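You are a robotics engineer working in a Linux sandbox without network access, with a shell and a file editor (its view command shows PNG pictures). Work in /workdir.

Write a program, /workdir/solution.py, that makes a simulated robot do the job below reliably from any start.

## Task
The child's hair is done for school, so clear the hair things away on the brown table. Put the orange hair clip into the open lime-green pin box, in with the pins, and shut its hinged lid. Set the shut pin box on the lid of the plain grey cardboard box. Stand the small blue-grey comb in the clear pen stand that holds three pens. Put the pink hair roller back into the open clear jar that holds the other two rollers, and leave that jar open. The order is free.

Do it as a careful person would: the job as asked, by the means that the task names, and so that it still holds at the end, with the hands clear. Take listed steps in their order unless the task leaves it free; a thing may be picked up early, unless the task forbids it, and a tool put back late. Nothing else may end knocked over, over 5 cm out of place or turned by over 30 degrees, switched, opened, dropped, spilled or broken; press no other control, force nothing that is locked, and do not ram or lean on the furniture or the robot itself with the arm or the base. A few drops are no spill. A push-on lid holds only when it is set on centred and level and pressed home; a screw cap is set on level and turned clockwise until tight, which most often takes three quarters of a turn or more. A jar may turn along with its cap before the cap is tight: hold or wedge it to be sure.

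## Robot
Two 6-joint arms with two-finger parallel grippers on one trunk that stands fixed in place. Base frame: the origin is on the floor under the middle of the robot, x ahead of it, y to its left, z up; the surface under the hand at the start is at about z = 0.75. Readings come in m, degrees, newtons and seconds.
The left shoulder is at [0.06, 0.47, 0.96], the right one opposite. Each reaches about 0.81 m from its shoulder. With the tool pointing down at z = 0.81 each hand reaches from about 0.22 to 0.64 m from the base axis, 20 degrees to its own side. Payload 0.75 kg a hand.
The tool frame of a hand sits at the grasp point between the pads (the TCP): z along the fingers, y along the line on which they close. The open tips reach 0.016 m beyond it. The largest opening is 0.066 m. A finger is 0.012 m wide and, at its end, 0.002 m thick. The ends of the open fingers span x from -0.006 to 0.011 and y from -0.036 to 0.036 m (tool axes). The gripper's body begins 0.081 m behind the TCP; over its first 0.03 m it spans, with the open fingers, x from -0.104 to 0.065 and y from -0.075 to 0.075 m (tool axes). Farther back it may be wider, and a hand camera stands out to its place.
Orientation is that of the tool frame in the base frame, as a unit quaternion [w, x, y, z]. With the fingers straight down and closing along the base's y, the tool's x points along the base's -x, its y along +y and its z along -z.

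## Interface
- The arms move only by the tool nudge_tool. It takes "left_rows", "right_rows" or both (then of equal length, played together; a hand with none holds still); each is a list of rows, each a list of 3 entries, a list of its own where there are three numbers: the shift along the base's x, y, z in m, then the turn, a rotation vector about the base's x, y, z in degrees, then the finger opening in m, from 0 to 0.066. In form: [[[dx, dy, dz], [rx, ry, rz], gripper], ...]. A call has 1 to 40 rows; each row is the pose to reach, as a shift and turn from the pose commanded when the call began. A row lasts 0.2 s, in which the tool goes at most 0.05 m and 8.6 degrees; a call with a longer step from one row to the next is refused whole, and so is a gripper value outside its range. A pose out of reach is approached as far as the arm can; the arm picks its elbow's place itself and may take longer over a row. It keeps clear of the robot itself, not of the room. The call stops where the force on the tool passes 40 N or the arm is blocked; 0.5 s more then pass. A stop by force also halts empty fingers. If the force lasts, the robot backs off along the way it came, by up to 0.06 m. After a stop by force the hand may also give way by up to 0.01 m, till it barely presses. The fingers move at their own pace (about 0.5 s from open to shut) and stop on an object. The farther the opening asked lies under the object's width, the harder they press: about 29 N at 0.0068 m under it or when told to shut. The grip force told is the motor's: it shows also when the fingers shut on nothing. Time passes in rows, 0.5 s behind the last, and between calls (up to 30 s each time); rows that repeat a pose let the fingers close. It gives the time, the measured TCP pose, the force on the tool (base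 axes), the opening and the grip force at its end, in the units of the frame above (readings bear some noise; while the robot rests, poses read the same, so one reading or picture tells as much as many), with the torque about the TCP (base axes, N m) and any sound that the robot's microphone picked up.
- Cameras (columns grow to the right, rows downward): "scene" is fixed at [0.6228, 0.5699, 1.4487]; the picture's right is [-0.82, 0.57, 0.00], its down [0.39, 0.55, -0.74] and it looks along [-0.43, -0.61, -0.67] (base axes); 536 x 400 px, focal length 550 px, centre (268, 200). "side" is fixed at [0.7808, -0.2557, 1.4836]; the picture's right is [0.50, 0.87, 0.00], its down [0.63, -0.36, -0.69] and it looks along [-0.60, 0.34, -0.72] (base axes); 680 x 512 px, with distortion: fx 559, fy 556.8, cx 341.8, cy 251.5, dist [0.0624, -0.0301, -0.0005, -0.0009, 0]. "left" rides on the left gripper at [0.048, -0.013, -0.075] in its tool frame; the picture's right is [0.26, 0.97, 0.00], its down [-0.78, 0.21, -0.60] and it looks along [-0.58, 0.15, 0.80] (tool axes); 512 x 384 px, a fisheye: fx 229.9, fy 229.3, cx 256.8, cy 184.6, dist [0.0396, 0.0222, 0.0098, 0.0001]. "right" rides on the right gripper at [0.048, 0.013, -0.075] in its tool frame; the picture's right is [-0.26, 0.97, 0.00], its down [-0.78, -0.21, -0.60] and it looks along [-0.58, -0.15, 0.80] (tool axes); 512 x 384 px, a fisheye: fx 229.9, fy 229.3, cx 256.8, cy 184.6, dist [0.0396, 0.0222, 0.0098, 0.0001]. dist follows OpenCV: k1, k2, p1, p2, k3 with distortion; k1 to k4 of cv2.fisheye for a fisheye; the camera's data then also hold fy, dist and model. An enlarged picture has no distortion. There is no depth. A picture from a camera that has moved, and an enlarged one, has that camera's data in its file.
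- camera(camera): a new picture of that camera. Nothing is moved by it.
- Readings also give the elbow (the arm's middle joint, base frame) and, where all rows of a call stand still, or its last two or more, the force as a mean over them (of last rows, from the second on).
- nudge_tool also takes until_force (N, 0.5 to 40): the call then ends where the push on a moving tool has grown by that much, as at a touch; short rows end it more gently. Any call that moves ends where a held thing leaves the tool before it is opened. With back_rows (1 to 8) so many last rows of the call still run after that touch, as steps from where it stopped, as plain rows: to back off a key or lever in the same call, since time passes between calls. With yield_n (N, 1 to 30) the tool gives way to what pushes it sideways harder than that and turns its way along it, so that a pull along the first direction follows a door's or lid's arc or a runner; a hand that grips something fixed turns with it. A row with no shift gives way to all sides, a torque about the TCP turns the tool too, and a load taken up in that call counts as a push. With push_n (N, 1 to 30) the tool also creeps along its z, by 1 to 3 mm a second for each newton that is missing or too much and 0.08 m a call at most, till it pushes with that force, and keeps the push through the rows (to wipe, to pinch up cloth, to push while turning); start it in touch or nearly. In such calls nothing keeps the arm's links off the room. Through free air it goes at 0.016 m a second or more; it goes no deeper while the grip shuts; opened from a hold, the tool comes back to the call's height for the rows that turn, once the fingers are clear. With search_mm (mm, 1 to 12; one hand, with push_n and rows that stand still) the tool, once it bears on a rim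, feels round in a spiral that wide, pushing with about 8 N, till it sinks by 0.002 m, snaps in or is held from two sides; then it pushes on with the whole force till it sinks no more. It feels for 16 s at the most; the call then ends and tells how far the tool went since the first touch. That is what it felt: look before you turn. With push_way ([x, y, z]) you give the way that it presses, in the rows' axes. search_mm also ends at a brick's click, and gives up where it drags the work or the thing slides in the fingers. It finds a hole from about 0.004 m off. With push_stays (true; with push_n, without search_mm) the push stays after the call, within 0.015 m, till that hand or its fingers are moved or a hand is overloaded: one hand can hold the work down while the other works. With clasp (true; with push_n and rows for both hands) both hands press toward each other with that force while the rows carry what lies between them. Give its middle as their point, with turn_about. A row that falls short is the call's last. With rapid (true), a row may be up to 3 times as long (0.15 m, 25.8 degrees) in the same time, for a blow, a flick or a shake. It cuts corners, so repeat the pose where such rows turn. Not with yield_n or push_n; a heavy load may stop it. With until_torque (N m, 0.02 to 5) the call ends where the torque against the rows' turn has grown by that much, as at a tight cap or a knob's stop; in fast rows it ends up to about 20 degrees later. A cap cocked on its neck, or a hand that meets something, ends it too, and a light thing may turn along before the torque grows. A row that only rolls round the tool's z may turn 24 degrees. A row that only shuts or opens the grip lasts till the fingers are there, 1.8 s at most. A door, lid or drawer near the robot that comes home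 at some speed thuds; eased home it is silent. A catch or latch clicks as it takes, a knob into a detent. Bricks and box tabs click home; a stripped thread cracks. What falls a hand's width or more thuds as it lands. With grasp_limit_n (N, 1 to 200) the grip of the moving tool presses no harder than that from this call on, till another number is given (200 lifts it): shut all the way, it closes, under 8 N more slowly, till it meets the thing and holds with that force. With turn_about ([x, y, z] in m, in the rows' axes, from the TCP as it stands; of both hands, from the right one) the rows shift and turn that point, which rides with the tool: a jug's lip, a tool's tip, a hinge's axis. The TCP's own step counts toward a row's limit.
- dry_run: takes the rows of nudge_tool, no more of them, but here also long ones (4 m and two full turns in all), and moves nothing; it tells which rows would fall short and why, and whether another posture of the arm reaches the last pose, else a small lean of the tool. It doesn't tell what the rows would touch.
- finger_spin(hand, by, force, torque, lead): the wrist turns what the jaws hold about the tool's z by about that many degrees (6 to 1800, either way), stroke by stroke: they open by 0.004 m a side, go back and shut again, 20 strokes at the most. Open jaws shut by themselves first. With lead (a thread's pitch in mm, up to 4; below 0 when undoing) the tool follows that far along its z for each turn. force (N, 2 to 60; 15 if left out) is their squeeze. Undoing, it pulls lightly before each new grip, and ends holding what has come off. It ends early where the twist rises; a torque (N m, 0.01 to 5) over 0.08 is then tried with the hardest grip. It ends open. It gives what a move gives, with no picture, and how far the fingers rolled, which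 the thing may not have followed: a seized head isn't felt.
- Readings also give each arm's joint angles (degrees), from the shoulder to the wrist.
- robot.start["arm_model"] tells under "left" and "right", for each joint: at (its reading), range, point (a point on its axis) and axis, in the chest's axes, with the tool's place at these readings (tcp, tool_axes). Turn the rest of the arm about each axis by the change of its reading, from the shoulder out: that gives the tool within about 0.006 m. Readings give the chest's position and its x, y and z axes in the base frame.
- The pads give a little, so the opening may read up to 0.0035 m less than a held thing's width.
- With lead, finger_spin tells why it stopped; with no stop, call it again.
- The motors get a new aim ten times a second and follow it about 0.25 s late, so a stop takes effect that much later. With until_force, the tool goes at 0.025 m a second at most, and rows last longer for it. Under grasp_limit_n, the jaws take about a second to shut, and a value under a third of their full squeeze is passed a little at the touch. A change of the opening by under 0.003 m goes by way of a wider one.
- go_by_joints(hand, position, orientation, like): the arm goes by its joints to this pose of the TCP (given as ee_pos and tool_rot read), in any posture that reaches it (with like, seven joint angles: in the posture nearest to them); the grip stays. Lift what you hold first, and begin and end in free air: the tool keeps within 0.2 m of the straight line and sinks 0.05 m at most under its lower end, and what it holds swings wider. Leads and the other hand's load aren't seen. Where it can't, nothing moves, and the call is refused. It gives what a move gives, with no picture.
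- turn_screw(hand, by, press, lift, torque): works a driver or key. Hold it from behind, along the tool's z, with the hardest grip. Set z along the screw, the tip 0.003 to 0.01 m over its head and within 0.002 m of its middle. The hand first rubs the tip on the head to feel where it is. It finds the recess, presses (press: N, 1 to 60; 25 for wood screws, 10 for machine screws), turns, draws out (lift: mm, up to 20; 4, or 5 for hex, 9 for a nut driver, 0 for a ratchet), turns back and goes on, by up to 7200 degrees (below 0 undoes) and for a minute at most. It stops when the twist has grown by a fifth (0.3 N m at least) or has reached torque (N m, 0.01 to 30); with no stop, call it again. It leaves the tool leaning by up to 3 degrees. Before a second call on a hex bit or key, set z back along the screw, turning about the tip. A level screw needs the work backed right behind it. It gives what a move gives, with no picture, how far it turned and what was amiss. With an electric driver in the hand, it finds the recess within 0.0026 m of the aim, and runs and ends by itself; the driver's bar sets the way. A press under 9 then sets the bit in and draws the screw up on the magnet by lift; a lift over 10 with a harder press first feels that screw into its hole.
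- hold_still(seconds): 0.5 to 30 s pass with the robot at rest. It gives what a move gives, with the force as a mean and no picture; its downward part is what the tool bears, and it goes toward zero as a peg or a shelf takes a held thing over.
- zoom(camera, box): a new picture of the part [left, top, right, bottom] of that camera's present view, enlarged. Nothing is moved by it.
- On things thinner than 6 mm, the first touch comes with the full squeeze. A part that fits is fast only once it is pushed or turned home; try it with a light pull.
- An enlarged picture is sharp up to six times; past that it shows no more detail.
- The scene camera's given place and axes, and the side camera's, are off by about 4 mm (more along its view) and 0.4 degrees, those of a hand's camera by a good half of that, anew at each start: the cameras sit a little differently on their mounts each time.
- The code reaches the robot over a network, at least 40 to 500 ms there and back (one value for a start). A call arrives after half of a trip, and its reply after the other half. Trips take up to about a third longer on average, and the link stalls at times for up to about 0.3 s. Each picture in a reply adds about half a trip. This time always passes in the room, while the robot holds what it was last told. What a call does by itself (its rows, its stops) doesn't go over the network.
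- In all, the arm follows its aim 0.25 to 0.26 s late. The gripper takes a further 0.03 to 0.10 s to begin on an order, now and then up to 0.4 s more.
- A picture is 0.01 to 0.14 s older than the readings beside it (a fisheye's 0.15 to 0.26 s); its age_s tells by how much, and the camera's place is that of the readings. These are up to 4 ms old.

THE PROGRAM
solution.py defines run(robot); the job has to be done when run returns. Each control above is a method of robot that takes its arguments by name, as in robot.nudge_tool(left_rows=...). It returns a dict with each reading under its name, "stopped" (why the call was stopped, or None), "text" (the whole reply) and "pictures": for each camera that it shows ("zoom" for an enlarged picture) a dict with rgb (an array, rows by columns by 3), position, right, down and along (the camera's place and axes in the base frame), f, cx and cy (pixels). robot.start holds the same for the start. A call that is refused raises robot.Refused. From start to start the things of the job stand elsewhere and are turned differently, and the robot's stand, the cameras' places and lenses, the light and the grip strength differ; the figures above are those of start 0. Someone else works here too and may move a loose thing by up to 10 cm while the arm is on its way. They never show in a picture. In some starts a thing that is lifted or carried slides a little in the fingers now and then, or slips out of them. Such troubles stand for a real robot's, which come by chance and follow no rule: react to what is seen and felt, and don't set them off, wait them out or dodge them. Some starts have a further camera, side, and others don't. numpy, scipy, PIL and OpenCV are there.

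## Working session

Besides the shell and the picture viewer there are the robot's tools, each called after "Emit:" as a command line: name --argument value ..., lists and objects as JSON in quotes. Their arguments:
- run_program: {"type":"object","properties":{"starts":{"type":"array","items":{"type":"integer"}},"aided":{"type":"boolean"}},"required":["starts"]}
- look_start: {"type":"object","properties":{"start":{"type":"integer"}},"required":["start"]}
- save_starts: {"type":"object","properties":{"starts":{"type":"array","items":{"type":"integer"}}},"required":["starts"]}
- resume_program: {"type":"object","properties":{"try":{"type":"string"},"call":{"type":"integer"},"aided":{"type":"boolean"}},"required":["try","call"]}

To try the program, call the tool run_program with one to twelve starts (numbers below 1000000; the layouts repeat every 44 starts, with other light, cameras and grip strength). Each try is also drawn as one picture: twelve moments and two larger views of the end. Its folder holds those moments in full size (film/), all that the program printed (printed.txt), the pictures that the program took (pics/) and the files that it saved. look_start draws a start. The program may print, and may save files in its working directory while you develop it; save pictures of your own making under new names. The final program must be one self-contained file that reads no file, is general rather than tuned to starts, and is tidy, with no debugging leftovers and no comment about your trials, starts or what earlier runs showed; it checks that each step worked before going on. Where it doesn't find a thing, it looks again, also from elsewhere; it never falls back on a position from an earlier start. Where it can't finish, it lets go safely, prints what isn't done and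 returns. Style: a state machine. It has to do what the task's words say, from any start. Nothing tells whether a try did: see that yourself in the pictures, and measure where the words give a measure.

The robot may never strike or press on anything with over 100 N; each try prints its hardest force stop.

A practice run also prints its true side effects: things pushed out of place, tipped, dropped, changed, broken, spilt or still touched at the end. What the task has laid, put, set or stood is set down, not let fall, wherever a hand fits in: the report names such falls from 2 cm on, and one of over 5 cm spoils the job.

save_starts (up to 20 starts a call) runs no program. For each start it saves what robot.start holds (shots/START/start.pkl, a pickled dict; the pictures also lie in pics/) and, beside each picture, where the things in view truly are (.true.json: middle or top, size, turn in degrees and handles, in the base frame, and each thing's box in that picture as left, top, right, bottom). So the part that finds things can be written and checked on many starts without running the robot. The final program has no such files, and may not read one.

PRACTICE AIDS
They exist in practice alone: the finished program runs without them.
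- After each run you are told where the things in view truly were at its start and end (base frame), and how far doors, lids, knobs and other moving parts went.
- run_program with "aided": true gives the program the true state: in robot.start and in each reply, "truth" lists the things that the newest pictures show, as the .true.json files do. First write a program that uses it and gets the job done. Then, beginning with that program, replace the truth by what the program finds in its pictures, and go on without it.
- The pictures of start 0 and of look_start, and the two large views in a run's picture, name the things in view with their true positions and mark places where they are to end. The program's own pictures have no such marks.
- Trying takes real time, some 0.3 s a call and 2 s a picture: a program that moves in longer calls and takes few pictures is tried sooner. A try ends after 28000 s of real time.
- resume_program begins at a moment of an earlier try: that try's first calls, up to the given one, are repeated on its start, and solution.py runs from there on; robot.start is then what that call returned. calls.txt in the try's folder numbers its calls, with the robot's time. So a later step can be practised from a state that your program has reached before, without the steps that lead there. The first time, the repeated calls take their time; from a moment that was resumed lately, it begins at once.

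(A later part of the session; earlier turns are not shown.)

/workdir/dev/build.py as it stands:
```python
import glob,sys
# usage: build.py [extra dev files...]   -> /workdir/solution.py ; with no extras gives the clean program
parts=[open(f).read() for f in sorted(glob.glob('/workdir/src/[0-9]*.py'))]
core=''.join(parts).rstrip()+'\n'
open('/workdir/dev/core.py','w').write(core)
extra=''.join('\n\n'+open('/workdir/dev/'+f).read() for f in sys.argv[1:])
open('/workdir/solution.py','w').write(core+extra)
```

```bash
cd /workdir/dev && python3 build.py x_trace.py rec.py && cd .. && cp -r src src_041 && wc -l src/*.py solution.py && ls runs | tail -5; free -m
```

```text
   116 src/10_base.py
   244 src/20_view.py
   293 src/30_arm.py
   152 src/40_things.py
   174 src/50_sight.py
   323 src/60_plan.py
   209 src/70_scene.py
   502 src/80_job.py
  2149 solution.py
  4162 total
039_start65
039_start68
039_start74
040_start74
041_start74
               total        used        free      shared  buff/cache   available
Mem:            3984         318        3146          13         749        3666
Swap:              0           0           0
```

```bash
cd /workdir && cat src/80_job.py
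```

```text
# ---------------------------------------------------------------- the job

# Each step with the step that must be done before it, and its words.
STEPS = {"roller": (None, "put the roller into the jar"), "comb": (None, "stand the comb in the pen stand"),
         "clip": (None, "put the clip into the pin box"), "lid": ("clip", "shut the pin box"),
         "pin box": ("lid", "set the pin box on the grey box")}

# Where the left hand looks over the table from, as x, y and heading, in turn for each survey; the right one mirrors it.
LOOKOUTS = ([(0.28, 0.08, -15), (0.51, 0.28, -90), (0.4, 0.24, -105)], [(0.4, 0.12, -45), (0.48, 0.2, -90), (0.28, 0.28, -105)])
PARKED = (0.28, 0.47, 0)
EASY, MOST_TRIES, MOST_TROUBLES = 8.0, 14, 16
# An open lid swings back by this factor, and no harm done, if a finger brushes it.
LID_GIVE = 1.08

# What is in the hand: the opening that holds it, and where in the hand its model fits the pictures.
Held = namedtuple("Held", "opening look")


def lookout(arm, x, y, heading):
    side = np.sign(arm.shoulder[1])
    return Pose([x, side * y, 1.0], turn(2, side * heading * RAD) @ DOWNWARD)


class Job:
    """The state machine: each state is a method that gives the next state."""

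    def __init__(self, robot):
        self.robot, self.scene = robot, Scene()
        self.arms = [Arm(robot, name) for name in ("left", "right")]
        self.done, self.tries = set(), Counter()
        self.step = self.name = self.holder = self.plan = self.held = None
        self.scene.table.add(self.fixed_view(robot.start["pictures"]["scene"]))

    # Looking.

    def picture(self, camera):
        return self.robot.camera(camera=camera)["pictures"][camera]

    def fixed_view(self, picture):
        view = View(picture)
        for arm in self.arms:
            arm.hide_in(view)
        self.hide_load(view)
        return view

    def hide_load(self, view):
        if self.held:
            view.hide(self.arm.pose.apply((self.load()[:, None] + grid(*[[-0.002, 0.002]] * 3)).reshape(-1, 3)))

    def look(self):
        view = View(self.picture(self.arm.name))
        view.located = self.arm.locate(view, self.scene.table)
        return view

    def inspect(self, name):
        """Close views of a thing from two sides."""
        target, points = self.scene.pose(name).p * [1, 1, 0] + self.scene.body(name)[:, 2].max() * UP, self.scene.points()
        choices = {arm: [vantage(arm, target, 0.075, heading * RAD, points) for heading in (-60, 60)] for arm in self.arms}
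        self.use(min(self.arms, key=lambda arm: sum(c for c, _ in choices[arm]) - 0.5 * (arm is self.arm)))
        views = []
        for cost, hand in sorted(choices[self.arm], key=lambda c: norm(self.arm.joints_for(c[1]) - self.arm.q)):
            if np.isfinite(cost):
                self.travel(hand)
                self.arm.open()
                views.append(self.look())
        if not views:
            raise Trouble(f"no hand can look at the {name}")
        return views

    def peek(self, name, view):
        """Steps aside to where the fingers and their load hide least of the thing, and looks from there."""
        arm, body = self.arm, self.scene.body(name)[None]
        shifts = grid(*[np.arange(-0.09, 0.1, 0.03)] * 2, [0.01, 0.04])
        hands = arm.pose.shifted(shifts)
        shown = np.array([view.at(hand @ arm.lens_pose()).sample(view.cue(View.shown), body).mean() for hand in hands])
        joints = arm.joints_for(hands)
        able = (arm.slack(joints) > 0) & (clearance(hands, arm.opening, self.load(), self.obstacles()) > 0.015)
        if able.any():
            self.travel(hands[np.where(able, shown - 1.5 * norm(shifts) - 0.2 * strain(joints), -np.inf).argmax()])
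        view = self.look()
        self.hide_load(view)
        return view

    def has_moved(self, name, view):
        """Finds a thing again in this view, with the scene camera's help if need be; tells whether it was moved."""
        before = self.scene.pose(name)
        if not (self.scene.follow(name, [view]) or self.scene.follow(name, [view, self.fixed_view(self.picture("scene"))])):
            raise Trouble(f"the {name} is no longer where it was")
        step = before.step_to(self.scene.pose(name))
        return norm(step[:3]) > 0.005 or norm(step[3:]) > 6 * RAD

    def sight_load(self, view, spread):
        """Where in the hand the picture shows the load, if it may have slid by so much between the pads."""
        hand = self.arm.pose
        thing = hand @ self.held.look
        shape = shape_of(self.name, thing)
        modes = pivoting(thing, hand, [0.002, 0.0004, 0.002], [1, 4 if shape.solids else 1, 1]) * spread
        seen = fit([view], shape, thing, modes, self.scene.things[self.name].angle)
        return seen._replace(pose=hand.inv() @ seen.pose)

    def check_hold(self, view):
        """Makes sure that the thing is still held, and tells whether it sits as it did; if not, notes how it sits now."""
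        if abs(self.arm.opening - self.held.opening) > 0.004 or self.arm.opening < 0.001:
            raise Trouble(f"the {self.name} has slipped")
        steady, *slid = (self.sight_load(view, spread) for spread in (0.15, 1, 3))
        seen = best_of(slid)
        if seen.quality < max(1.3 * steady.quality, steady.quality + 0.08, CONVINCING[self.name]):
            return True
        self.plan = self.plan._replace(grasp=self.plan.grasp @ self.held.look @ seen.pose.inv())
        self.held = self.held._replace(look=seen.pose)
        return False

    # Moving.

    def load(self):
        """Points on what the hand carries, in its frame."""
        if not self.held:
            return np.zeros((1, 3))
        return self.plan.grasp.inv().apply(SHAPES[self.name].body(self.scene.things[self.name].angle)[::3])

    def obstacles(self):
        return self.scene.points(self.name if self.held else None)

    def travel(self, hand):
        self.arm.follow(route(self.arm, hand, self.load(), self.obstacles(), (3.5 if self.held else 5.5) * RAD))

    def park(self):
        if norm(self.arm.pose.p - lookout(self.arm, *PARKED).p) > 0.04:
            self.travel(lookout(self.arm, *PARKED))

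    def use(self, arm):
        if arm is not self.arm:
            self.park()
            self.arm = arm

    def lower(self, hand, rise, until_touch=False):
        """Comes in along the rise in ever shorter moves, and backs out if something is in the way."""
        distance = (self.arm.pose.p - hand.p) @ unit(rise)
        for left in (0.08, 0.06, 0.04, 0.024, 0.012, 0.004, 0)[:-1 if until_touch else None]:
            if left < distance - 0.007:
                goal = hand.shifted(left * unit(rise))
                self.arm.move(goal, 0.006)
                if (self.arm.pose.p - goal.p) @ unit(rise) > 0.008:
                    self.arm.move(hand.shifted(rise))
                    raise Trouble("something is in the hand's way")
        if until_touch and not self.arm.touch_down(hand.shifted(0.004 * UP), 0.022):
            raise Trouble("nothing is felt under the hand")
        if not until_touch and self.arm.pose.p[2] > hand.p[2] + 0.0025:
            self.arm.move(hand, touching=True)

    def pass_rim(self):
        """Takes the roller past the jar's rim nearer the middle, and only then over to its spot."""
        inwards = 0.6 * (self.scene.pose("jar").p - self.plan.place.p) * [1, 1, 0]
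        self.arm.move(self.above_place().shifted(inwards))
        self.arm.move(self.above_place().shifted(inwards - 0.028 * UP), 0.006)
        self.arm.move(self.above_place().shifted(-0.035 * UP), 0.004, within=0.0015)

    def let_go(self, play, rise):
        """Stops pressing, opens the fingers by the play and draws back along the rise."""
        self.arm.move(self.arm.pose, touching=True)
        pose = self.arm.pose @ self.plan.grasp.inv()
        if not self.holder:
            pose = standing(*pose.apply(SHAPES[self.name].solids[0]).mean(0)[:2], self.plan.place.yaw)
        self.scene.things[self.name] = self.scene.things[self.name]._replace(pose=pose)
        width, self.held = self.held.opening, None
        self.arm.grip(width + 0.001 + play)
        self.arm.move(self.arm.pose.shifted(0.5 * rise), 0.004)
        self.arm.move(self.arm.pose.shifted(0.6 * rise))

    # Planning.

    def places(self, name):
        pose, points = self.scene.pose(HOLDERS[name]), self.scene.points(name)
        if name == "roller":
            return places_in_jar(pose, points)
        if name == "comb":
            return places_in_stand(pose, points)
        if name == "clip":
            return places_in_box(pose, self.scene.pose(name), points)
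        return places_on_grey_box(pose)

    def stopovers(self, name, arms, hands, costs):
        """Places on the table that these hand poses reach, the cheaper the easier it is to go on from there."""
        poses, own = self.scene.free_spots(name)
        own = own + 2 * norm(poses.p - self.scene.pose(name).p)
        onward, points = grasps_of(name, Sighting(standing(0, 0), 0.0, 1.0)), self.scene.points(name)
        placing = [placing_costs(arm, onward, self.places(name), points).min(1) for arm in self.arms]
        ahead = cost_by_pose(self.arms, onward.hands, onward.costs + np.array(placing), poses)
        turns = ROLLER_TURNS if name == "roller" else Pose()[None]
        reach = np.min([cost_by_pose(arms, hands, costs, poses @ either_way_up) for either_way_up in turns[:2]], 0)
        best = np.argsort(own + np.minimum(ahead, 20) + reach)[:24]
        ahead = [min((picking_costs(arm, onward, poses[i], points) + cost).min() for arm, cost in zip(self.arms, placing))
                 for i in best]
        if self.scene.could_spill(name):
            ahead = np.add(ahead, [self.plan_lid(poses[i]).cost + self.hindrance(poses[i]) for i in best])
        return varied(poses[best].shifted(0.0005 * UP), own[best] + np.minimum(ahead, 100), RISE, 0.009, turns)

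    def plan_carrying(self, name, direct=True):
        """The best way to carry a thing: straight to its holder, or else over the table first; also gives that holder."""
        pose, others = self.scene.pose(name), self.scene.points(name)
        grasps, around = grasps_of(name, self.scene.things[name]), np.vstack([others, self.scene.body(name, LID_GIVE)])
        terms = around, others, self.scene.could_spill(name)
        plan = best_plan(self.arms, grasps, pose, self.places(name), *terms) if direct else NO_PLAN
        if plan.cost > EASY:
            picking = [picking_costs(arm, grasps, pose, around) for arm in self.arms]
            stop = best_plan(self.arms, grasps, pose, self.stopovers(name, self.arms, grasps.hands, picking), *terms)
            if stop.cost + 3 < min(plan.cost, 100):
                return stop._replace(cost=stop.cost + 3), None
            if np.isinf(picking).all() and name != "roller" and not self.scene.could_spill(name):
                shifts = grid(*[np.arange(-0.08, 0.081, 0.02)] * 2, [0])
                shifts = shifts[self.scene.table.covers((pose.p + shifts)[:, :2], 0.04)]
                drag = plan_dragging(self.arms, name, self.scene.things[name], shifts, others)
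                return drag._replace(cost=drag.cost + 2 * EASY), None
        return plan, HOLDERS[name]

    def plan_lid(self, pose):
        return plan_shutting(self.arms, self.scene.things["pin box"]._replace(pose=pose), self.scene.points("pin box", "clip"))

    def least_picking_cost(self, name, seen, points):
        return min(picking_costs(arm, grasps_of(name, seen), seen.pose, points).min() for arm in self.arms)

    def hindrance(self, box):
        """How much harder the clip is to take with the open pin box at this pose."""
        if "clip" not in self.scene.things:
            return 0.0
        others = self.scene.points("pin box", "clip")
        crowded = np.vstack([others, box.apply(SHAPES["pin box"].body(self.scene.things["pin box"].angle))])
        free, hindered = (min(self.least_picking_cost("clip", self.scene.things["clip"], p), 100) for p in (others, crowded))
        return hindered - free

    def plan_step(self, step):
        """Gives the thing to handle next for this step, the plan, and the holder that it goes to."""
        if step in ("roller", "comb", "pin box"):
            return step, *self.plan_carrying(step)
        box, others = self.scene.pose("pin box"), self.scene.points("pin box", "clip", "roller")
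        shutting = self.plan_lid(box)
        choice = ("pin box", shutting, None) if step == "lid" else ("clip", *self.plan_carrying("clip"))
        hardest = max(choice[1].cost, shutting.cost, self.least_picking_cost("pin box", Sighting(box, 0.0, 1.0), others))
        if hardest < (np.inf if self.tries[step] else EASY) or self.tries["open box"] > 2:
            return choice
        nearer = ("pin box", *self.plan_carrying("pin box", direct=False))
        return nearer if nearer[1].cost < hardest + 2 else choice

    def plan_placing(self):
        """Chooses the place anew for the grip as it is, on the table if the holder is out of reach; gives the play there."""
        arm, grasp, hands = self.arm, self.plan.grasp, self.plan.grasp[None]
        grasps = Grasps(hands, np.zeros(1), None, np.array([self.held.opening + 0.001]))
        while True:
            places = self.places(self.name) if self.holder else self.stopovers(self.name, [arm], hands, [np.zeros(1)])
            joints = arm.joints_for(places.poses @ grasp)
            swing = np.abs(joints - arm.joints_for(self.plan.place @ grasp)).max(-1)
            costs = placing_costs(arm, grasps, places, self.obstacles())[0] + np.minimum(swing, 1.5)
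            if self.scene.could_spill(self.name):
                costs += sway_cost(arm, arm.q, joints, grasp)
            if np.isfinite(costs).any():
                self.plan = self.plan._replace(place=places.poses[costs.argmin()], rise=places.rises[costs.argmin()])
                return places.play
            if not self.holder:
                raise Trouble(f"there is no place to set the {self.name} down")
            self.holder = None

    def above_place(self):
        return (self.plan.place @ self.plan.grasp).shifted(self.plan.rise)

    # The states.

    def survey(self):
        """Looks over the whole table, from other places each time, and finds the things."""
        scene = self.scene
        self.tries["survey"] += 1
        for self.arm in sorted(self.arms, key=lambda arm: arm is not self.arm):
            self.park()
        views = [self.fixed_view(self.picture("scene"))]
        scene.table.add(views[0])
        for self.arm in self.arms[::-1]:
            self.arm.open()
            own = []
            for spot in LOOKOUTS[(self.tries["survey"] - 1) % len(LOOKOUTS)] + [PARKED]:
                self.travel(lookout(self.arm, *spot))
                own.append(self.look())
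                if own[-1].located:
                    scene.table.add(own[-1])
                    views.append(own[-1])
            if self.tries["survey"] == 1:
                self.arm.find_fingertips(own)
            if not any(view.located for view in own):
                raise Trouble(f"the {self.arm.name} hand's pictures don't match the table")
        for name in CONVINCING:
            if name not in self.done and not (name in scene.things and scene.follow(name, views)):
                scene.contents.pop(name, None)
                scene.find(name, views, may_lie=name == "roller" and (self.tries[name] > 0 or self.tries["survey"] > 2))
        if "pin box" in scene.things and scene.things["pin box"].angle > AJAR:
            self.done.discard("lid")
        scene.map_clutter(views)
        if "stand" in scene.things and "stand" not in scene.contents:
            scene.study_stand(views)
            close = self.inspect("stand")
            scene.follow("stand", views + close)
            scene.study_stand(views + close)
        if "jar" in scene.things and "roller" not in self.done and scene.study_jar(views) != 2:
            scene.study_jar(self.inspect("jar"))
        for name, holder in HOLDERS.items():
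            if self.tries[name] and name not in self.done and holder in scene.things and not scene.is_apart(name, 1.4):
                self.check_stowed(name)
        return self.choose

    def choose(self):
        """Takes the first open step that is easy, or else the least hard."""
        steps = [step for step, (before, _) in STEPS.items()
                 if step not in self.done and before in self.done | {None} and self.tries[step] < MOST_TRIES]
        choices = []
        for step in steps:
            needed = {"pin box"} if step == "lid" else {step, HOLDERS[step]}
            if needed <= set(self.scene.things):
                choices.append((step, *self.plan_step(step)))
                if choices[-1][2].cost < 2 * EASY:
                    break
        choices = [choice for choice in choices if np.isfinite(choice[2].cost)]
        if not choices:
            if steps:
                raise Trouble("no way is seen to " + " or to ".join(STEPS[step][1] for step in steps))
            return self.finish
        self.step, self.name, self.plan, self.holder = min(choices, key=lambda choice: choice[2].cost)
        self.tries[self.step] += 1
        self.use(self.plan.arm)
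        return getattr(self, self.plan.state)

    def pick(self):
        """Comes down on the thing, looking twice on the way, and takes it."""
        arm, name, scene, plan = self.arm, self.name, self.scene, self.plan

        def hand():
            return scene.pose(name) @ plan.grasp

        above = hand().shifted(RISE)
        hovers = above.shifted(np.array([-above.R[:, 2], UP, 0.5 * UP, 0 * UP]) * STAND_OFF)
        joints = arm.joints_for(hovers)
        able = ((arm.slack(joints) > 0) & (np.abs(joints - joints[-1]).max(-1) < 1)
                & (hand_gap(hovers, FULLY_OPEN, scene.points()) > 0.012))
        arm.grip(FULLY_OPEN if able.any() else plan.opening)
        self.travel(hovers[able.argmax() if able.any() else -1])
        if self.has_moved(name, self.look()):
            return self.choose
        arm.grip(plan.opening)
        arm.move(hand().shifted(RISE + 0.015 * UP))
        arm.move(hand().shifted(RISE), 0.006)
        if self.has_moved(name, self.look()):
            arm.follow(arm.raised(arm.q, 0.03))
            return self.choose
        if name == "pin box":
            arm.move(hand().shifted((TABLE + SHUT_HEIGHT + 0.004 - hand().p[2]) * UP), 0.004, within=0.0012)
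        self.lower(hand(), RISE, until_touch=scene.body(name)[:, 2].max() < TABLE + 0.01)
        if arm.pose.p[2] > hand().p[2] + 0.006:
            raise Trouble(f"the fingers don't get down to the {name}")
        arm.grip(0, FIRST_TOUCH)
        width = arm.grip(0)
        if not max(0.6 * plan.width - 0.002, 0.0008) < width < plan.width + 0.005:
            arm.grip(plan.opening)
            raise Trouble(f"the fingers did not close on the {name}")
        view = self.look()
        seen = scene.refit(name, [view], scene.things[name], 0.6)
        if seen.quality > CONVINCING[name]:
            scene.things[name] = seen
        self.plan = self.plan._replace(grasp=scene.pose(name).inv() @ arm.pose)
        self.held = Held(width, self.plan.grasp.inv())
        self.held = self.held._replace(look=self.sight_load(view, 1).pose)
        self.tries["holding"] = 0
        self.tries["open box"] += scene.could_spill(name)
        arm.move(arm.pose.shifted(RISE), 0.006)
        return self.deliver

    def deliver(self):
        """Carries the thing above its place, looks until all is as planned, lowers it and lets go."""
        arm, scene, grasp, just_seen = self.arm, self.scene, self.plan.grasp, False
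        self.check_hold(self.look())
        if not self.tries["holding"] and norm(self.plan.grasp.p - grasp.p) > 0.012:
            return self.set_down
        play = self.plan_placing()
        for _ in range(8):
            if norm(arm.pose.step_to(self.above_place()) * [1, 1, 1, 0.1, 0.1, 0.1]) > 0.02:
                self.travel(self.above_place().shifted(0.012 * UP))
            arm.move(self.above_place(), 0.006)
            view = self.look()
            steady = self.check_hold(view)
            self.hide_load(view)
            if self.holder and not scene.confirm(self.holder, view) and not just_seen:
                view, steady = self.peek(self.holder, view), False
                just_seen = not self.has_moved(self.holder, view)
                if self.holder == "jar":
                    scene.study_jar([view])
            if self.holder or not steady:
                play = self.plan_placing()
            if steady and norm(arm.pose.step_to(self.above_place()) * [1, 1, 0.5, 0.05, 0.05, 0.05]) < 0.005:
                break
        else:
            raise Trouble(f"the {self.name} can't be lined up with its place")
        if self.holder == "jar":
            self.pass_rim()
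        self.lower(self.plan.place @ self.plan.grasp, self.plan.rise, until_touch=self.holder in (None, "grey box"))
        self.let_go(play, self.plan.rise)
        return self.verify

    def shut(self):
        """Swings the lid over with the closed fingertips, so slowly that the box stays put, and presses it home."""
        arm = self.arm
        arm.open()
        self.travel(self.plan.place.shifted(2 * RISE))
        if self.has_moved("pin box", self.look()):
            return self.choose
        box = self.scene.things["pin box"]
        sweep = Pose(box.pose.apply(lid_sweep(box.angle)), self.plan.place.R)
        arm.grip(0.002)
        self.lower(sweep[0], 2 * RISE)
        arm.clicked = False
        arm.follow(arm.joints_for(sweep[1:-4]))
        for depth in (-0.002, 0.003, 0.007, 0.012, 0.018):
            if not arm.clicked:
                arm.move(sweep[-1].shifted(-depth * UP), 0.003, touching=True)
        arm.move(sweep[-1].shifted(RISE))
        self.scene.things["pin box"] = box._replace(angle=0.0)
        return self.verify

    def drag(self):
        """Presses lightly on a thing that no grasp reaches, and slides it to where one does."""
        arm, scene, plan = self.arm, self.scene, self.plan
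        arm.grip(0.002)
        self.travel((scene.pose(self.name) @ plan.grasp).shifted(plan.rise))
        if self.has_moved(self.name, self.look()):
            return self.choose
        self.lower(scene.pose(self.name) @ plan.grasp, plan.rise, until_touch=True)
        way = np.linspace(0, plan.place.p - scene.pose(self.name).p, 25)
        arm.follow(arm.joints_for(arm.pose.shifted(way - 0.002 * UP)), touching=True)
        arm.move(arm.pose.shifted(plan.rise), 0.006)
        scene.things[self.name] = scene.things[self.name]._replace(pose=plan.place)
        return self.verify

    def check_stowed(self, name):
        views = self.inspect(HOLDERS[name])
        if name != "pin box":
            self.scene.follow(HOLDERS[name], views)
        if self.scene.is_stowed(name, views):
            self.done.add(name)
            self.scene.stow(name)
        elif name in ("roller", "comb") and not self.scene.is_apart(name):
            self.scene.things.pop(name, None)
        return name in self.done

    def verify(self):
        """Looks whether the thing just handled is as it should be."""
        if self.holder:
            if not self.check_stowed(self.name):
                raise Trouble(f"the {self.name} is not seen in its place")
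        elif not self.scene.follow(self.name, self.inspect(self.name)):
            raise Trouble(f"the {self.name} is not where it was left")
        elif self.plan.state == "shut" and self.scene.things["pin box"].angle < AJAR:
            self.scene.latched = self.plan.arm.clicked or self.tries["lid"] > 2
            if self.scene.latched:
                self.scene.things["pin box"] = self.scene.things["pin box"]._replace(angle=0.0)
                self.done.add("lid")
        return self.choose

    def recover(self):
        """With a load, tries its holder once more and then the table; with none, starts again from a fresh look."""
        self.tries["trouble"] += 1
        if self.held and self.arm.grip(0) < max(0.4 * self.held.opening, 0.001):
            self.held = None
        if not self.held:
            self.arm.follow(self.arm.raised(self.arm.q, 0.04))
            return self.survey if self.tries["trouble"] < MOST_TROUBLES else self.finish
        self.tries["holding"] += 1
        self.held = self.held._replace(opening=self.arm.opening)
        if self.tries["holding"] > 1:
            self.holder = None
        return self.deliver if self.tries["holding"] < 4 else self.set_down

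    def set_down(self):
        """For a load that hangs by a thread or has nowhere to go: lowers it straight down until it rests on something."""
        try:
            self.arm.touch_down(self.arm.pose, self.arm.pose.p[2] - TABLE + 0.01)
        finally:
            self.let_go(0.009, RISE)
        return self.survey

    def finish(self):
        self.park()


def run(robot):
    job = Job(robot)
    state = job.survey
    while state and job.tries["trouble"] < 2 * MOST_TROUBLES:
        try:
            state = state()
        except (Trouble, robot.Refused, np.linalg.LinAlgError) as trouble:
            print(f"Trouble: {trouble}")
            state = job.recover
    for step, (_, words) in STEPS.items():
        if step not in job.done:
            print(f"Not done: {words}")
```

Emit:
run_program --starts '[88,89,90,91,92,93,94,95]' --aided true

```text
start 88: the program ran to its end; ended at 364 s after 190 calls; force stops 0; side effects: none; picture: runs/042_start88/film.png
truly, at the start (base frame, m): orange hair clip middle [0.334, -0.096, 0.751], turned -64.0 degrees; pin box middle [0.397, -0.107, 0.76], turned 137.0 degrees; pin box lid middle [0.37, -0.136, 0.799], turned to 101.1 degrees (shut 0.0, open 115.0); gift box lid middle [0.54, 0.04, 0.811], turned -90.0 degrees; fine comb middle [0.251, 0.2, 0.751], turned -90.0 degrees; pen stand middle [0.42, 0.23, 0.788], turned -90.0 degrees; hair roller middle [0.213, -0.072, 0.78], turned 87.0 degrees; roller jar middle [0.4, 0.1, 0.794], turned -90.0 degrees; pen middle [0.413, 0.203, 0.811], turned -91.0 degrees; pen middle [0.413, 0.236, 0.812], turned -87.0 degrees; hair roller middle [0.392, 0.114, 0.784], turned -145.0 degrees; pen middle [0.43, 0.242, 0.808], turned -89.0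 degrees; hair roller middle [0.415, 0.1, 0.784], turned -145.0 degrees; orange hair clip jaw middle [0.335, -0.098, 0.758], turned to -0.0 degrees (shut 0.0, open 26.0); hair pin middle [0.388, -0.117, 0.755], turned 142.0 degrees; hair pin middle [0.397, -0.107, 0.755], turned 137.0 degrees
truly, at the end (base frame, m): orange hair clip middle [0.541, 0.042, 0.82], turned -44.0 degrees; pin box middle [0.542, 0.039, 0.823], turned -180.0 degrees; pin box lid middle [0.542, 0.039, 0.837], turned to -0.0 degrees (shut 0.0, open 115.0); gift box lid middle [0.54, 0.04, 0.811], turned -90.0 degrees; fine comb middle [0.405, 0.225, 0.801], turned -89.0 degrees; pen stand middle [0.42, 0.23, 0.788], turned -90.0 degrees; hair roller middle [0.395, 0.088, 0.784], turned 118.0 degrees; roller jar middle [0.4, 0.1, 0.794], turned -89.0 degrees; pen middle [0.414, 0.236, 0.813], turned -86.0 degrees; pen middle [0.43, 0.242, 0.808], turned -89.0 degrees; folded notice middle [0.523, 0.444, 0.765], its own corners [[0.44, 0.408, 0.75], [0.46, 0.392, 0.807], [0.561, 0.516, 0.807], [0.541, 0.533, 0.75]], 53% lying open; pen middle [0.413, 0.203, 0.812], turned -91.0 degrees; hair piece middle [0.51, -0.325, 0.753], its own corners [[0.491, -0.185, 0.753], [0.471, -0.425, 0.753], [0.543, -0.465, 0.753], [0.529, -0.185, 0.753]], 100% lying open; hairbrush middle [0.598, -0.358, 0.77], turned -90.0 degrees; charging plug middle [0.524, 0.245, 0.753], turned 141.0 degrees; phone middle [0.596, 0.353, 0.754], turned 141.0 degrees
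truly, parts that move: pin box lid turns from 0 (shut) to 115 (open) degrees: 101.1 at the start, 0 to 101.1 on the way, -0 at the end; orange hair clip jaw turns from 0 (shut) to 26 (open) degrees: -0 at the start, -0 to -0 on the way, -0 at the end; section clip jaw turns from 0 (shut) to 26 (open) degrees: -0 at the start, -0 to -0 on the way, -0 at the end

start 89: the program ran to its end; ended at 574 s after 270 calls; force stops 0; side effects: none; picture: runs/042_start89/film.png
truly, at the start (base frame, m): orange hair clip middle [0.506, -0.211, 0.751], turned 165.0 degrees; pin box middle [0.636, -0.175, 0.76], turned 109.0 degrees; pin box lid middle [0.599, -0.187, 0.799], turned to 101.1 degrees (shut 0.0, open 115.0); gift box lid middle [0.601, 0.092, 0.811], turned -45.0 degrees; fine comb middle [0.284, 0.001, 0.751], turned -45.0 degrees; pen stand middle [0.382, 0.141, 0.788], turned -45.0 degrees; hair roller middle [0.556, -0.128, 0.78], turned 38.0 degrees; roller jar middle [0.46, 0.035, 0.794], turned -45.0 degrees; pen middle [0.373, 0.141, 0.812], turned -42.0 degrees; pen middle [0.396, 0.118, 0.811], turned -46.0 degrees; pen middle [0.381, 0.157, 0.808], turned -44.0 degrees; hair roller middle [0.445, 0.04, 0.784], turned -100.0 degrees; hair roller middle [0.471, 0.046, 0.784], turned -100.0 degrees; charging plug middle [0.445, 0.225, 0.753], turned -174.0 degrees; gift box middle [0.601, 0.092, 0.779], turned -45.0 degrees; folded notice middle [0.304, 0.366, 0.765], its own corners [[0.27, 0.282, 0.75], [0.295, 0.284, 0.807], [0.279, 0.443, 0.807], [0.253, 0.441, 0.75]], 53% lying open
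truly, at the end (base frame, m): orange hair clip middle [0.603, 0.09, 0.82], turned -32.0 degrees; pin box middle [0.603, 0.09, 0.823], turned 180.0 degrees; pin box lid middle [0.603, 0.09, 0.837], turned to -0.0 degrees (shut 0.0, open 115.0); gift box lid middle [0.601, 0.092, 0.811], turned -45.0 degrees; fine comb middle [0.378, 0.124, 0.805], turned -45.0 degrees; pen stand middle [0.382, 0.141, 0.788], turned -45.0 degrees; hair roller middle [0.463, 0.02, 0.784], turned 38.0 degrees; roller jar middle [0.46, 0.035, 0.794], turned -45.0 degrees; folded notice middle [0.304, 0.366, 0.765], its own corners [[0.27, 0.282, 0.75], [0.295, 0.284, 0.807], [0.279, 0.443, 0.807], [0.253, 0.441, 0.75]], 53% lying open; phone middle [0.419, 0.352, 0.754], turned -174.0 degrees; pen middle [0.381, 0.157, 0.808], turned -44.0 degrees; charging plug middle [0.445, 0.225, 0.753], turned -174.0 degrees; pen middle [0.373, 0.141, 0.813], turned -41.0 degrees; pen middle [0.396, 0.118, 0.812], turned -46.0 degrees; right wardrobe door middle [-0.001, 0.811, 1.019], turned to 0.0 degrees (shut 0.0, open 88.0)
truly, parts that move: pin box lid turns from 0 (shut) to 115 (open) degrees: 101.1 at the start, 0 to 105.9 on the way, -0 at the end; orange hair clip jaw turns from 0 (shut) to 26 (open) degrees: -0 at the start, -0 to -0 on the way, -0 at the end; right wardrobe door turns from 0 (shut) to 88 (open) degrees: 0 at the start, 0 to 0 on the way, 0 at the end; card wallet flap turns from 0 (shut) to 170 (open) degrees: -0 at the start, -0 to -0 on the way, -0 at the end

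start 90: the program ran to its end; ended at 362 s after 197 calls; force stops 1, the hardest at 40 N; side effects: none; picture: runs/042_start90/film.png
truly, at the start (base frame, m): orange hair clip middle [0.469, -0.21, 0.751], turned 107.0 degrees; pin box middle [0.447, -0.046, 0.76], turned 98.0 degrees; pin box lid middle [0.407, -0.051, 0.799], turned to 101.1 degrees (shut 0.0, open 115.0); gift box lid middle [0.59, 0.09, 0.811], turned -90.0 degrees; fine comb middle [0.301, 0.25, 0.751], turned -90.0 degrees; pen stand middle [0.47, 0.28, 0.788], turned -90.0 degrees; hair roller middle [0.37, -0.007, 0.78], turned 98.0 degrees; roller jar middle [0.45, 0.15, 0.794], turned -90.0 degrees; hair roller middle [0.442, 0.164, 0.784], turned -145.0 degrees; hair roller middle [0.465, 0.15, 0.784], turned -145.0 degrees; pen middle [0.463, 0.253, 0.811], turned -91.0 degrees; hair pin middle [0.433, -0.047, 0.755], turned 103.0 degrees; pen middle [0.463, 0.286, 0.812], turned -87.0 degrees; hair pin middle [0.447, -0.046, 0.755], turned 98.0 degrees; hair pin middle [0.461, -0.044, 0.755], turned 93.0 degrees; pen middle [0.48, 0.292, 0.808], turned -89.0 degrees
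truly, at the end (base frame, m): orange hair clip middle [0.589, 0.091, 0.82], turned 152.0 degrees; pin box middle [0.588, 0.091, 0.823], turned 121.0 degrees; pin box lid middle [0.588, 0.091, 0.837], turned to -0.0 degrees (shut 0.0, open 115.0); gift box lid middle [0.59, 0.09, 0.811], turned -90.0 degrees; fine comb middle [0.454, 0.274, 0.801], turned -88.0 degrees; pen stand middle [0.469, 0.28, 0.788], turned -90.0 degrees; hair roller middle [0.444, 0.136, 0.784], turned 56.0 degrees; roller jar middle [0.45, 0.15, 0.794], turned -90.0 degrees; pen middle [0.463, 0.286, 0.813], turned -85.0 degrees; pen middle [0.479, 0.292, 0.808], turned -89.0 degrees; pen middle [0.462, 0.253, 0.812], turned -91.0 degrees; folded notice middle [0.573, 0.494, 0.765], its own corners [[0.49, 0.458, 0.75], [0.51, 0.442, 0.807], [0.611, 0.566, 0.807], [0.591, 0.583, 0.75]], 53% lying open; hair roller middle [0.443, 0.163, 0.784], turned -145.0 degrees; charging plug middle [0.574, 0.295, 0.753], turned 141.0 degrees; hair piece middle [0.56, -0.275, 0.753], its own corners [[0.541, -0.135, 0.753], [0.521, -0.375, 0.753], [0.593, -0.415, 0.753], [0.579, -0.135, 0.753]], 100% lying open; hair roller middle [0.466, 0.149, 0.784], turned -145.0 degrees
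truly, parts that move: pin box lid turns from 0 (shut) to 115 (open) degrees: 101.1 at the start, -0 to 101.1 on the way, -0 at the end; orange hair clip jaw turns from 0 (shut) to 26 (open) degrees: -0 at the start, -0 to -0 on the way, -0 at the end; section clip jaw turns from 0 (shut) to 26 (open) degrees: -0 at the start, -0 to -0 on the way, -0 at the end

start 91: the program ran to its end; ended at 481 s after 237 calls; force stops 0; side effects: none; picture: runs/042_start91/film.png
truly, at the start (base frame, m): orange hair clip middle [0.509, -0.167, 0.751], turned 116.0 degrees; pin box middle [0.627, -0.067, 0.76], turned -125.0 degrees; pin box lid middle [0.659, -0.09, 0.799], turned to 101.1 degrees (shut 0.0, open 115.0); gift box lid middle [0.601, 0.163, 0.811], turned -45.0 degrees; fine comb middle [0.284, 0.071, 0.751], turned -45.0 degrees; pen stand middle [0.382, 0.212, 0.788], turned -45.0 degrees; hair roller middle [0.423, -0.096, 0.78], turned 45.0 degrees; roller jar middle [0.46, 0.106, 0.794], turned -45.0 degrees; pen middle [0.396, 0.188, 0.811], turned -46.0 degrees; pen middle [0.373, 0.211, 0.812], turned -42.0 degrees; pen middle [0.381, 0.228, 0.808], turned -44.0 degrees; hair roller middle [0.445, 0.11, 0.784], turned -100.0 degrees; hair roller middle [0.471, 0.117, 0.784], turned -100.0 degrees; orange hair clip jaw middle [0.508, -0.164, 0.758], turned to -0.0 degrees (shut 0.0, open 26.0); charging plug middle [0.445, 0.296, 0.753], turned -174.0 degrees; gift box middle [0.601, 0.163, 0.779], turned -45.0 degrees
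truly, at the end (base frame, m): orange hair clip middle [0.598, 0.163, 0.82], turned -107.0 degrees; pin box middle [0.601, 0.16, 0.823], turned -60.0 degrees; pin box lid middle [0.601, 0.16, 0.837], turned to -0.0 degrees (shut 0.0, open 115.0); gift box lid middle [0.601, 0.163, 0.811], turned -45.0 degrees; fine comb middle [0.375, 0.197, 0.802], turned -45.0 degrees; pen stand middle [0.382, 0.212, 0.788], turned -45.0 degrees; hair roller middle [0.463, 0.091, 0.784], turned 29.0 degrees; roller jar middle [0.46, 0.106, 0.794], turned -45.0 degrees; folded notice middle [0.304, 0.436, 0.765], its own corners [[0.27, 0.352, 0.75], [0.295, 0.355, 0.807], [0.279, 0.514, 0.807], [0.253, 0.511, 0.75]], 53% lying open; phone middle [0.419, 0.423, 0.754], turned -174.0 degrees; pen middle [0.381, 0.228, 0.808], turned -44.0 degrees; pen middle [0.373, 0.212, 0.813], turned -41.0 degrees; charging plug middle [0.445, 0.296, 0.753], turned -174.0 degrees; pen middle [0.396, 0.189, 0.812], turned -51.0 degrees; radio tuning knob middle [0.662, 0.443, 0.777], turned to 0.0 degrees (shut 0.0, open 270.0)
truly, parts that move: pin box lid turns from 0 (shut) to 115 (open) degrees: 101.1 at the start, -0 to 101.6 on the way, -0 at the end; orange hair clip jaw turns from 0 (shut) to 26 (open) degrees: -0 at the start, -0 to -0 on the way, -0 at the end; radio tuning knob turns from 0 (shut) to 270 (open) degrees: 0 at the start, 0 to 0 on the way, 0 at the end

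start 92: the program ran to its end; ended at 500 s after 263 calls; force stops 0; side effects: none; picture: runs/042_start92/film.png
truly, at the start (base frame, m): orange hair clip middle [0.491, -0.158, 0.751], turned 41.0 degrees; pin box middle [0.582, -0.148, 0.76], turned -153.0 degrees; pin box lid middle [0.6, -0.184, 0.799], turned to 101.1 degrees (shut 0.0, open 115.0); gift box lid middle [0.601, 0.092, 0.811], turned -45.0 degrees; fine comb middle [0.284, 0.001, 0.751], turned -45.0 degrees; pen stand middle [0.382, 0.141, 0.788], turned -45.0 degrees; hair roller middle [0.486, -0.116, 0.78], turned 12.0 degrees; roller jar middle [0.46, 0.035, 0.794], turned -45.0 degrees; pen middle [0.396, 0.118, 0.811], turned -46.0 degrees; pen middle [0.373, 0.141, 0.812], turned -42.0 degrees; pen middle [0.381, 0.157, 0.808], turned -44.0 degrees; hair roller middle [0.445, 0.04, 0.784], turned -100.0 degrees; hair roller middle [0.471, 0.046, 0.784], turned -100.0 degrees; orange hair clip jaw middle [0.493, -0.157, 0.758], turned to -0.0 degrees (shut 0.0, open 26.0); charging plug middle [0.445, 0.225, 0.753], turned -174.0 degrees; gift box middle [0.601, 0.092, 0.779], turned -45.0 degrees
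truly, at the end (base frame, m): orange hair clip middle [0.608, 0.089, 0.82], turned -47.0 degrees; pin box middle [0.606, 0.089, 0.823], turned 180.0 degrees; pin box lid middle [0.606, 0.09, 0.837], turned to 0.0 degrees (shut 0.0, open 115.0); gift box lid middle [0.601, 0.092, 0.811], turned -45.0 degrees; fine comb middle [0.373, 0.128, 0.801], turned -44.0 degrees; pen stand middle [0.382, 0.141, 0.788], turned -45.0 degrees; hair roller middle [0.465, 0.019, 0.784], turned 29.0 degrees; roller jar middle [0.46, 0.035, 0.794], turned -43.0 degrees; folded notice middle [0.304, 0.366, 0.765], its own corners [[0.27, 0.282, 0.75], [0.295, 0.284, 0.807], [0.279, 0.443, 0.807], [0.253, 0.441, 0.75]], 53% lying open; phone middle [0.419, 0.352, 0.754], turned -174.0 degrees; pen middle [0.381, 0.157, 0.808], turned -44.0 degrees; charging plug middle [0.445, 0.225, 0.753], turned -174.0 degrees; pen middle [0.374, 0.141, 0.813], turned -38.0 degrees; pen middle [0.396, 0.117, 0.811], turned -45.0 degrees; right wardrobe door middle [-0.001, 0.811, 1.019], turned to 0.0 degrees (shut 0.0, open 88.0)
truly, parts that move: pin box lid turns from 0 (shut) to 115 (open) degrees: 101.1 at the start, 0 to 101.1 on the way, 0 at the end; orange hair clip jaw turns from 0 (shut) to 26 (open) degrees: -0 at the start, -0 to -0 on the way, -0 at the end; right wardrobe door turns from 0 (shut) to 88 (open) degrees: 0 at the start, 0 to 0 on the way, 0 at the end; card wallet flap turns from 0 (shut) to 170 (open) degrees: -0 at the start, -0 to -0 on the way, -0 at the end

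start 93: the program ran to its end; ended at 448 s after 229 calls; force stops 1, the hardest at 40 N; side effects: none; picture: runs/042_start93/film.png
truly, at the start (base frame, m): orange hair clip middle [0.265, -0.233, 0.751], turned -91.0 degrees; pin box middle [0.396, -0.111, 0.76], turned 78.0 degrees; pin box lid middle [0.358, -0.102, 0.799], turned to 101.1 degrees (shut 0.0, open 115.0); gift box lid middle [0.59, -0.01, 0.811], turned -90.0 degrees; fine comb middle [0.301, 0.15, 0.751], turned -90.0 degrees; pen stand middle [0.47, 0.18, 0.788], turned -90.0 degrees; hair roller middle [0.319, -0.142, 0.78], turned 129.0 degrees; roller jar middle [0.45, 0.05, 0.794], turned -90.0 degrees; orange hair clip jaw middle [0.265, -0.236, 0.758], turned to -0.0 degrees (shut 0.0, open 26.0); hair pin middle [0.383, -0.108, 0.755], turned 83.0 degrees; hair pin middle [0.397, -0.111, 0.755], turned 78.0 degrees; hair pin middle [0.411, -0.114, 0.755], turned 73.0 degrees; hair roller middle [0.442, 0.064, 0.784], turned -145.0 degrees; pen middle [0.463, 0.153, 0.811], turned -91.0 degrees; pen middle [0.463, 0.186, 0.812], turned -87.0 degrees; hair roller middle [0.465, 0.05, 0.784], turned -145.0 degrees
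truly, at the end (base frame, m): orange hair clip middle [0.59, -0.009, 0.82], turned -153.0 degrees; pin box middle [0.593, -0.007, 0.823], turned 74.0 degrees; pin box lid middle [0.594, -0.008, 0.837], turned to -0.0 degrees (shut 0.0, open 115.0); gift box lid middle [0.59, -0.01, 0.811], turned -90.0 degrees; fine comb middle [0.455, 0.169, 0.806], turned 90.0 degrees; pen stand middle [0.47, 0.18, 0.788], turned -90.0 degrees; hair roller middle [0.442, 0.036, 0.784], turned 99.0 degrees; roller jar middle [0.45, 0.049, 0.794], turned -90.0 degrees; pen middle [0.464, 0.186, 0.813], turned -86.0 degrees; folded notice middle [0.573, 0.394, 0.765], its own corners [[0.49, 0.358, 0.75], [0.51, 0.342, 0.807], [0.611, 0.466, 0.807], [0.591, 0.483, 0.75]], 53% lying open; hair piece middle [0.56, -0.375, 0.753], its own corners [[0.541, -0.235, 0.753], [0.521, -0.475, 0.753], [0.593, -0.515, 0.753], [0.579, -0.235, 0.753]], 100% lying open; pen middle [0.48, 0.192, 0.808], turned -89.0 degrees; pen middle [0.463, 0.153, 0.812], turned -91.0 degrees; hairbrush middle [0.648, -0.408, 0.77], turned -90.0 degrees
truly, parts that move: pin box lid turns from 0 (shut) to 115 (open) degrees: 101.1 at the start, 0 to 101.1 on the way, -0 at the end; orange hair clip jaw turns from 0 (shut) to 26 (open) degrees: -0 at the start, -0 to -0 on the way, -0 at the end

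start 94: the program ran to its end; ended at 502 s after 272 calls; force stops 0; side effects: none; picture: runs/042_start94/film.png
truly, at the start (base frame, m): orange hair clip middle [0.559, -0.081, 0.751], turned -16.0 degrees; pin box middle [0.522, 0.042, 0.76], turned -135.0 degrees; pin box lid middle [0.55, 0.014, 0.799], turned to 101.1 degrees (shut 0.0, open 115.0); gift box lid middle [0.601, 0.163, 0.811], turned -45.0 degrees; fine comb middle [0.284, 0.071, 0.751], turned -45.0 degrees; pen stand middle [0.382, 0.212, 0.788], turned -45.0 degrees; hair roller middle [0.51, -0.091, 0.78], turned 42.0 degrees; roller jar middle [0.46, 0.106, 0.794], turned -45.0 degrees; pen middle [0.373, 0.211, 0.812], turned -42.0 degrees; pen middle [0.396, 0.188, 0.811], turned -46.0 degrees; pen middle [0.381, 0.228, 0.808], turned -44.0 degrees; hair roller middle [0.445, 0.11, 0.784], turned -100.0 degrees; orange hair clip jaw middle [0.561, -0.081, 0.758], turned to -0.0 degrees (shut 0.0, open 26.0); hair roller middle [0.471, 0.117, 0.784], turned -100.0 degrees; hair pin middle [0.512, 0.052, 0.755], turned -140.0 degrees; hair pin middle [0.522, 0.043, 0.755], turned -135.0 degrees
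truly, at the end (base frame, m): orange hair clip middle [0.601, 0.165, 0.82], turned -13.0 degrees; pin box middle [0.603, 0.162, 0.823], turned -179.0 degrees; pin box lid middle [0.603, 0.162, 0.837], turned to -0.0 degrees (shut 0.0, open 115.0); gift box lid middle [0.601, 0.162, 0.811], turned -45.0 degrees; fine comb middle [0.375, 0.197, 0.801], turned -44.0 degrees; pen stand middle [0.382, 0.212, 0.788], turned -45.0 degrees; hair roller middle [0.463, 0.092, 0.784], turned 53.0 degrees; roller jar middle [0.46, 0.106, 0.794], turned -45.0 degrees; folded notice middle [0.304, 0.436, 0.765], its own corners [[0.27, 0.352, 0.75], [0.295, 0.355, 0.807], [0.279, 0.514, 0.807], [0.253, 0.511, 0.75]], 53% lying open; phone middle [0.419, 0.423, 0.754], turned -174.0 degrees; pen middle [0.381, 0.228, 0.808], turned -44.0 degrees; pen middle [0.373, 0.212, 0.813], turned -41.0 degrees; charging plug middle [0.445, 0.296, 0.753], turned -174.0 degrees; pen middle [0.396, 0.188, 0.811], turned -44.0 degrees; radio tuning knob middle [0.662, 0.443, 0.777], turned to 0.0 degrees (shut 0.0, open 270.0)
truly, parts that move: pin box lid turns from 0 (shut) to 115 (open) degrees: 101.1 at the start, 0 to 101.1 on the way, -0 at the end; orange hair clip jaw turns from 0 (shut) to 26 (open) degrees: -0 at the start, -0 to -0 on the way, -0 at the end; radio tuning knob turns from 0 (shut) to 270 (open) degrees: 0 at the start, 0 to 0 on the way, 0 at the end

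start 95: the program ran to its end; ended at 524 s after 272 calls; force stops 0; side effects: none; picture: runs/042_start95/film.png
truly, at the start (base frame, m): orange hair clip middle [0.646, -0.206, 0.751], turned -143.0 degrees; pin box middle [0.505, -0.001, 0.76], turned -138.0 degrees; pin box lid middle [0.532, -0.031, 0.799], turned to 101.1 degrees (shut 0.0, open 115.0); gift box lid middle [0.566, 0.128, 0.811], turned -45.0 degrees; fine comb middle [0.248, 0.036, 0.751], turned -45.0 degrees; pen stand middle [0.346, 0.177, 0.788], turned -45.0 degrees; hair roller middle [0.491, -0.08, 0.78], turned 93.0 degrees; roller jar middle [0.424, 0.071, 0.794], turned -45.0 degrees; pen middle [0.36, 0.153, 0.811], turned -46.0 degrees; pen middle [0.337, 0.176, 0.812], turned -42.0 degrees; pen middle [0.345, 0.193, 0.808], turned -44.0 degrees; hair roller middle [0.409, 0.075, 0.784], turned -99.0 degrees; hair roller middle [0.435, 0.082, 0.784], turned -99.0 degrees; charging plug middle [0.409, 0.261, 0.753], turned -174.0 degrees; hair pin middle [0.496, 0.01, 0.755], turned -143.0 degrees; gift box middle [0.566, 0.128, 0.779], turned -45.0 degrees
truly, at the end (base frame, m): orange hair clip middle [0.57, 0.126, 0.82], turned 161.0 degrees; pin box middle [0.569, 0.128, 0.823], turned -149.0 degrees; pin box lid middle [0.568, 0.128, 0.837], turned to -0.0 degrees (shut 0.0, open 115.0); gift box lid middle [0.566, 0.128, 0.811], turned -45.0 degrees; fine comb middle [0.34, 0.161, 0.801], turned -45.0 degrees; pen stand middle [0.346, 0.177, 0.788], turned -45.0 degrees; hair roller middle [0.428, 0.058, 0.784], turned 107.0 degrees; roller jar middle [0.424, 0.071, 0.794], turned -45.0 degrees; folded notice middle [0.269, 0.401, 0.765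], its own corners [[0.234, 0.317, 0.75], [0.26, 0.32, 0.807], [0.243, 0.479, 0.807], [0.218, 0.476, 0.75]], 53% lying open; phone middle [0.384, 0.388, 0.754], turned -174.0 degrees; pen middle [0.345, 0.193, 0.808], turned -44.0 degrees; charging plug middle [0.409, 0.261, 0.753], turned -174.0 degrees; pen middle [0.338, 0.177, 0.813], turned -41.0 degrees; pen middle [0.361, 0.153, 0.812], turned -48.0 degrees; trinket box lid middle [0.692, 0.5, 0.904], turned to -0.0 degrees (shut 0.0, open 105.0); radio tuning knob middle [0.627, 0.407, 0.777], turned to 0.0 degrees (shut 0.0, open 270.0)
truly, parts that move: pin box lid turns from 0 (shut) to 115 (open) degrees: 101.1 at the start, 0 to 101.1 on the way, -0 at the end; radio tuning knob turns from 0 (shut) to 270 (open) degrees: 0 at the start, 0 to 0 on the way, 0 at the end; card wallet flap turns from 0 (shut) to 170 (open) degrees: -0 at the start, -0 to -0 on the way, -0 at the end; orange hair clip jaw turns from 0 (shut) to 26 (open) degrees: -0 at the start, -0 to -0 on the way, -0 at the end; trinket box lid turns from 0 (shut) to 105 (open) degrees: -0 at the start, -0 to -0 on the way, -0 at the end; sticker booklet cover turns from 0 (shut) to 180 (open) degrees: -0 at the start, -0 to -0 on the way, -0 at the end
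```

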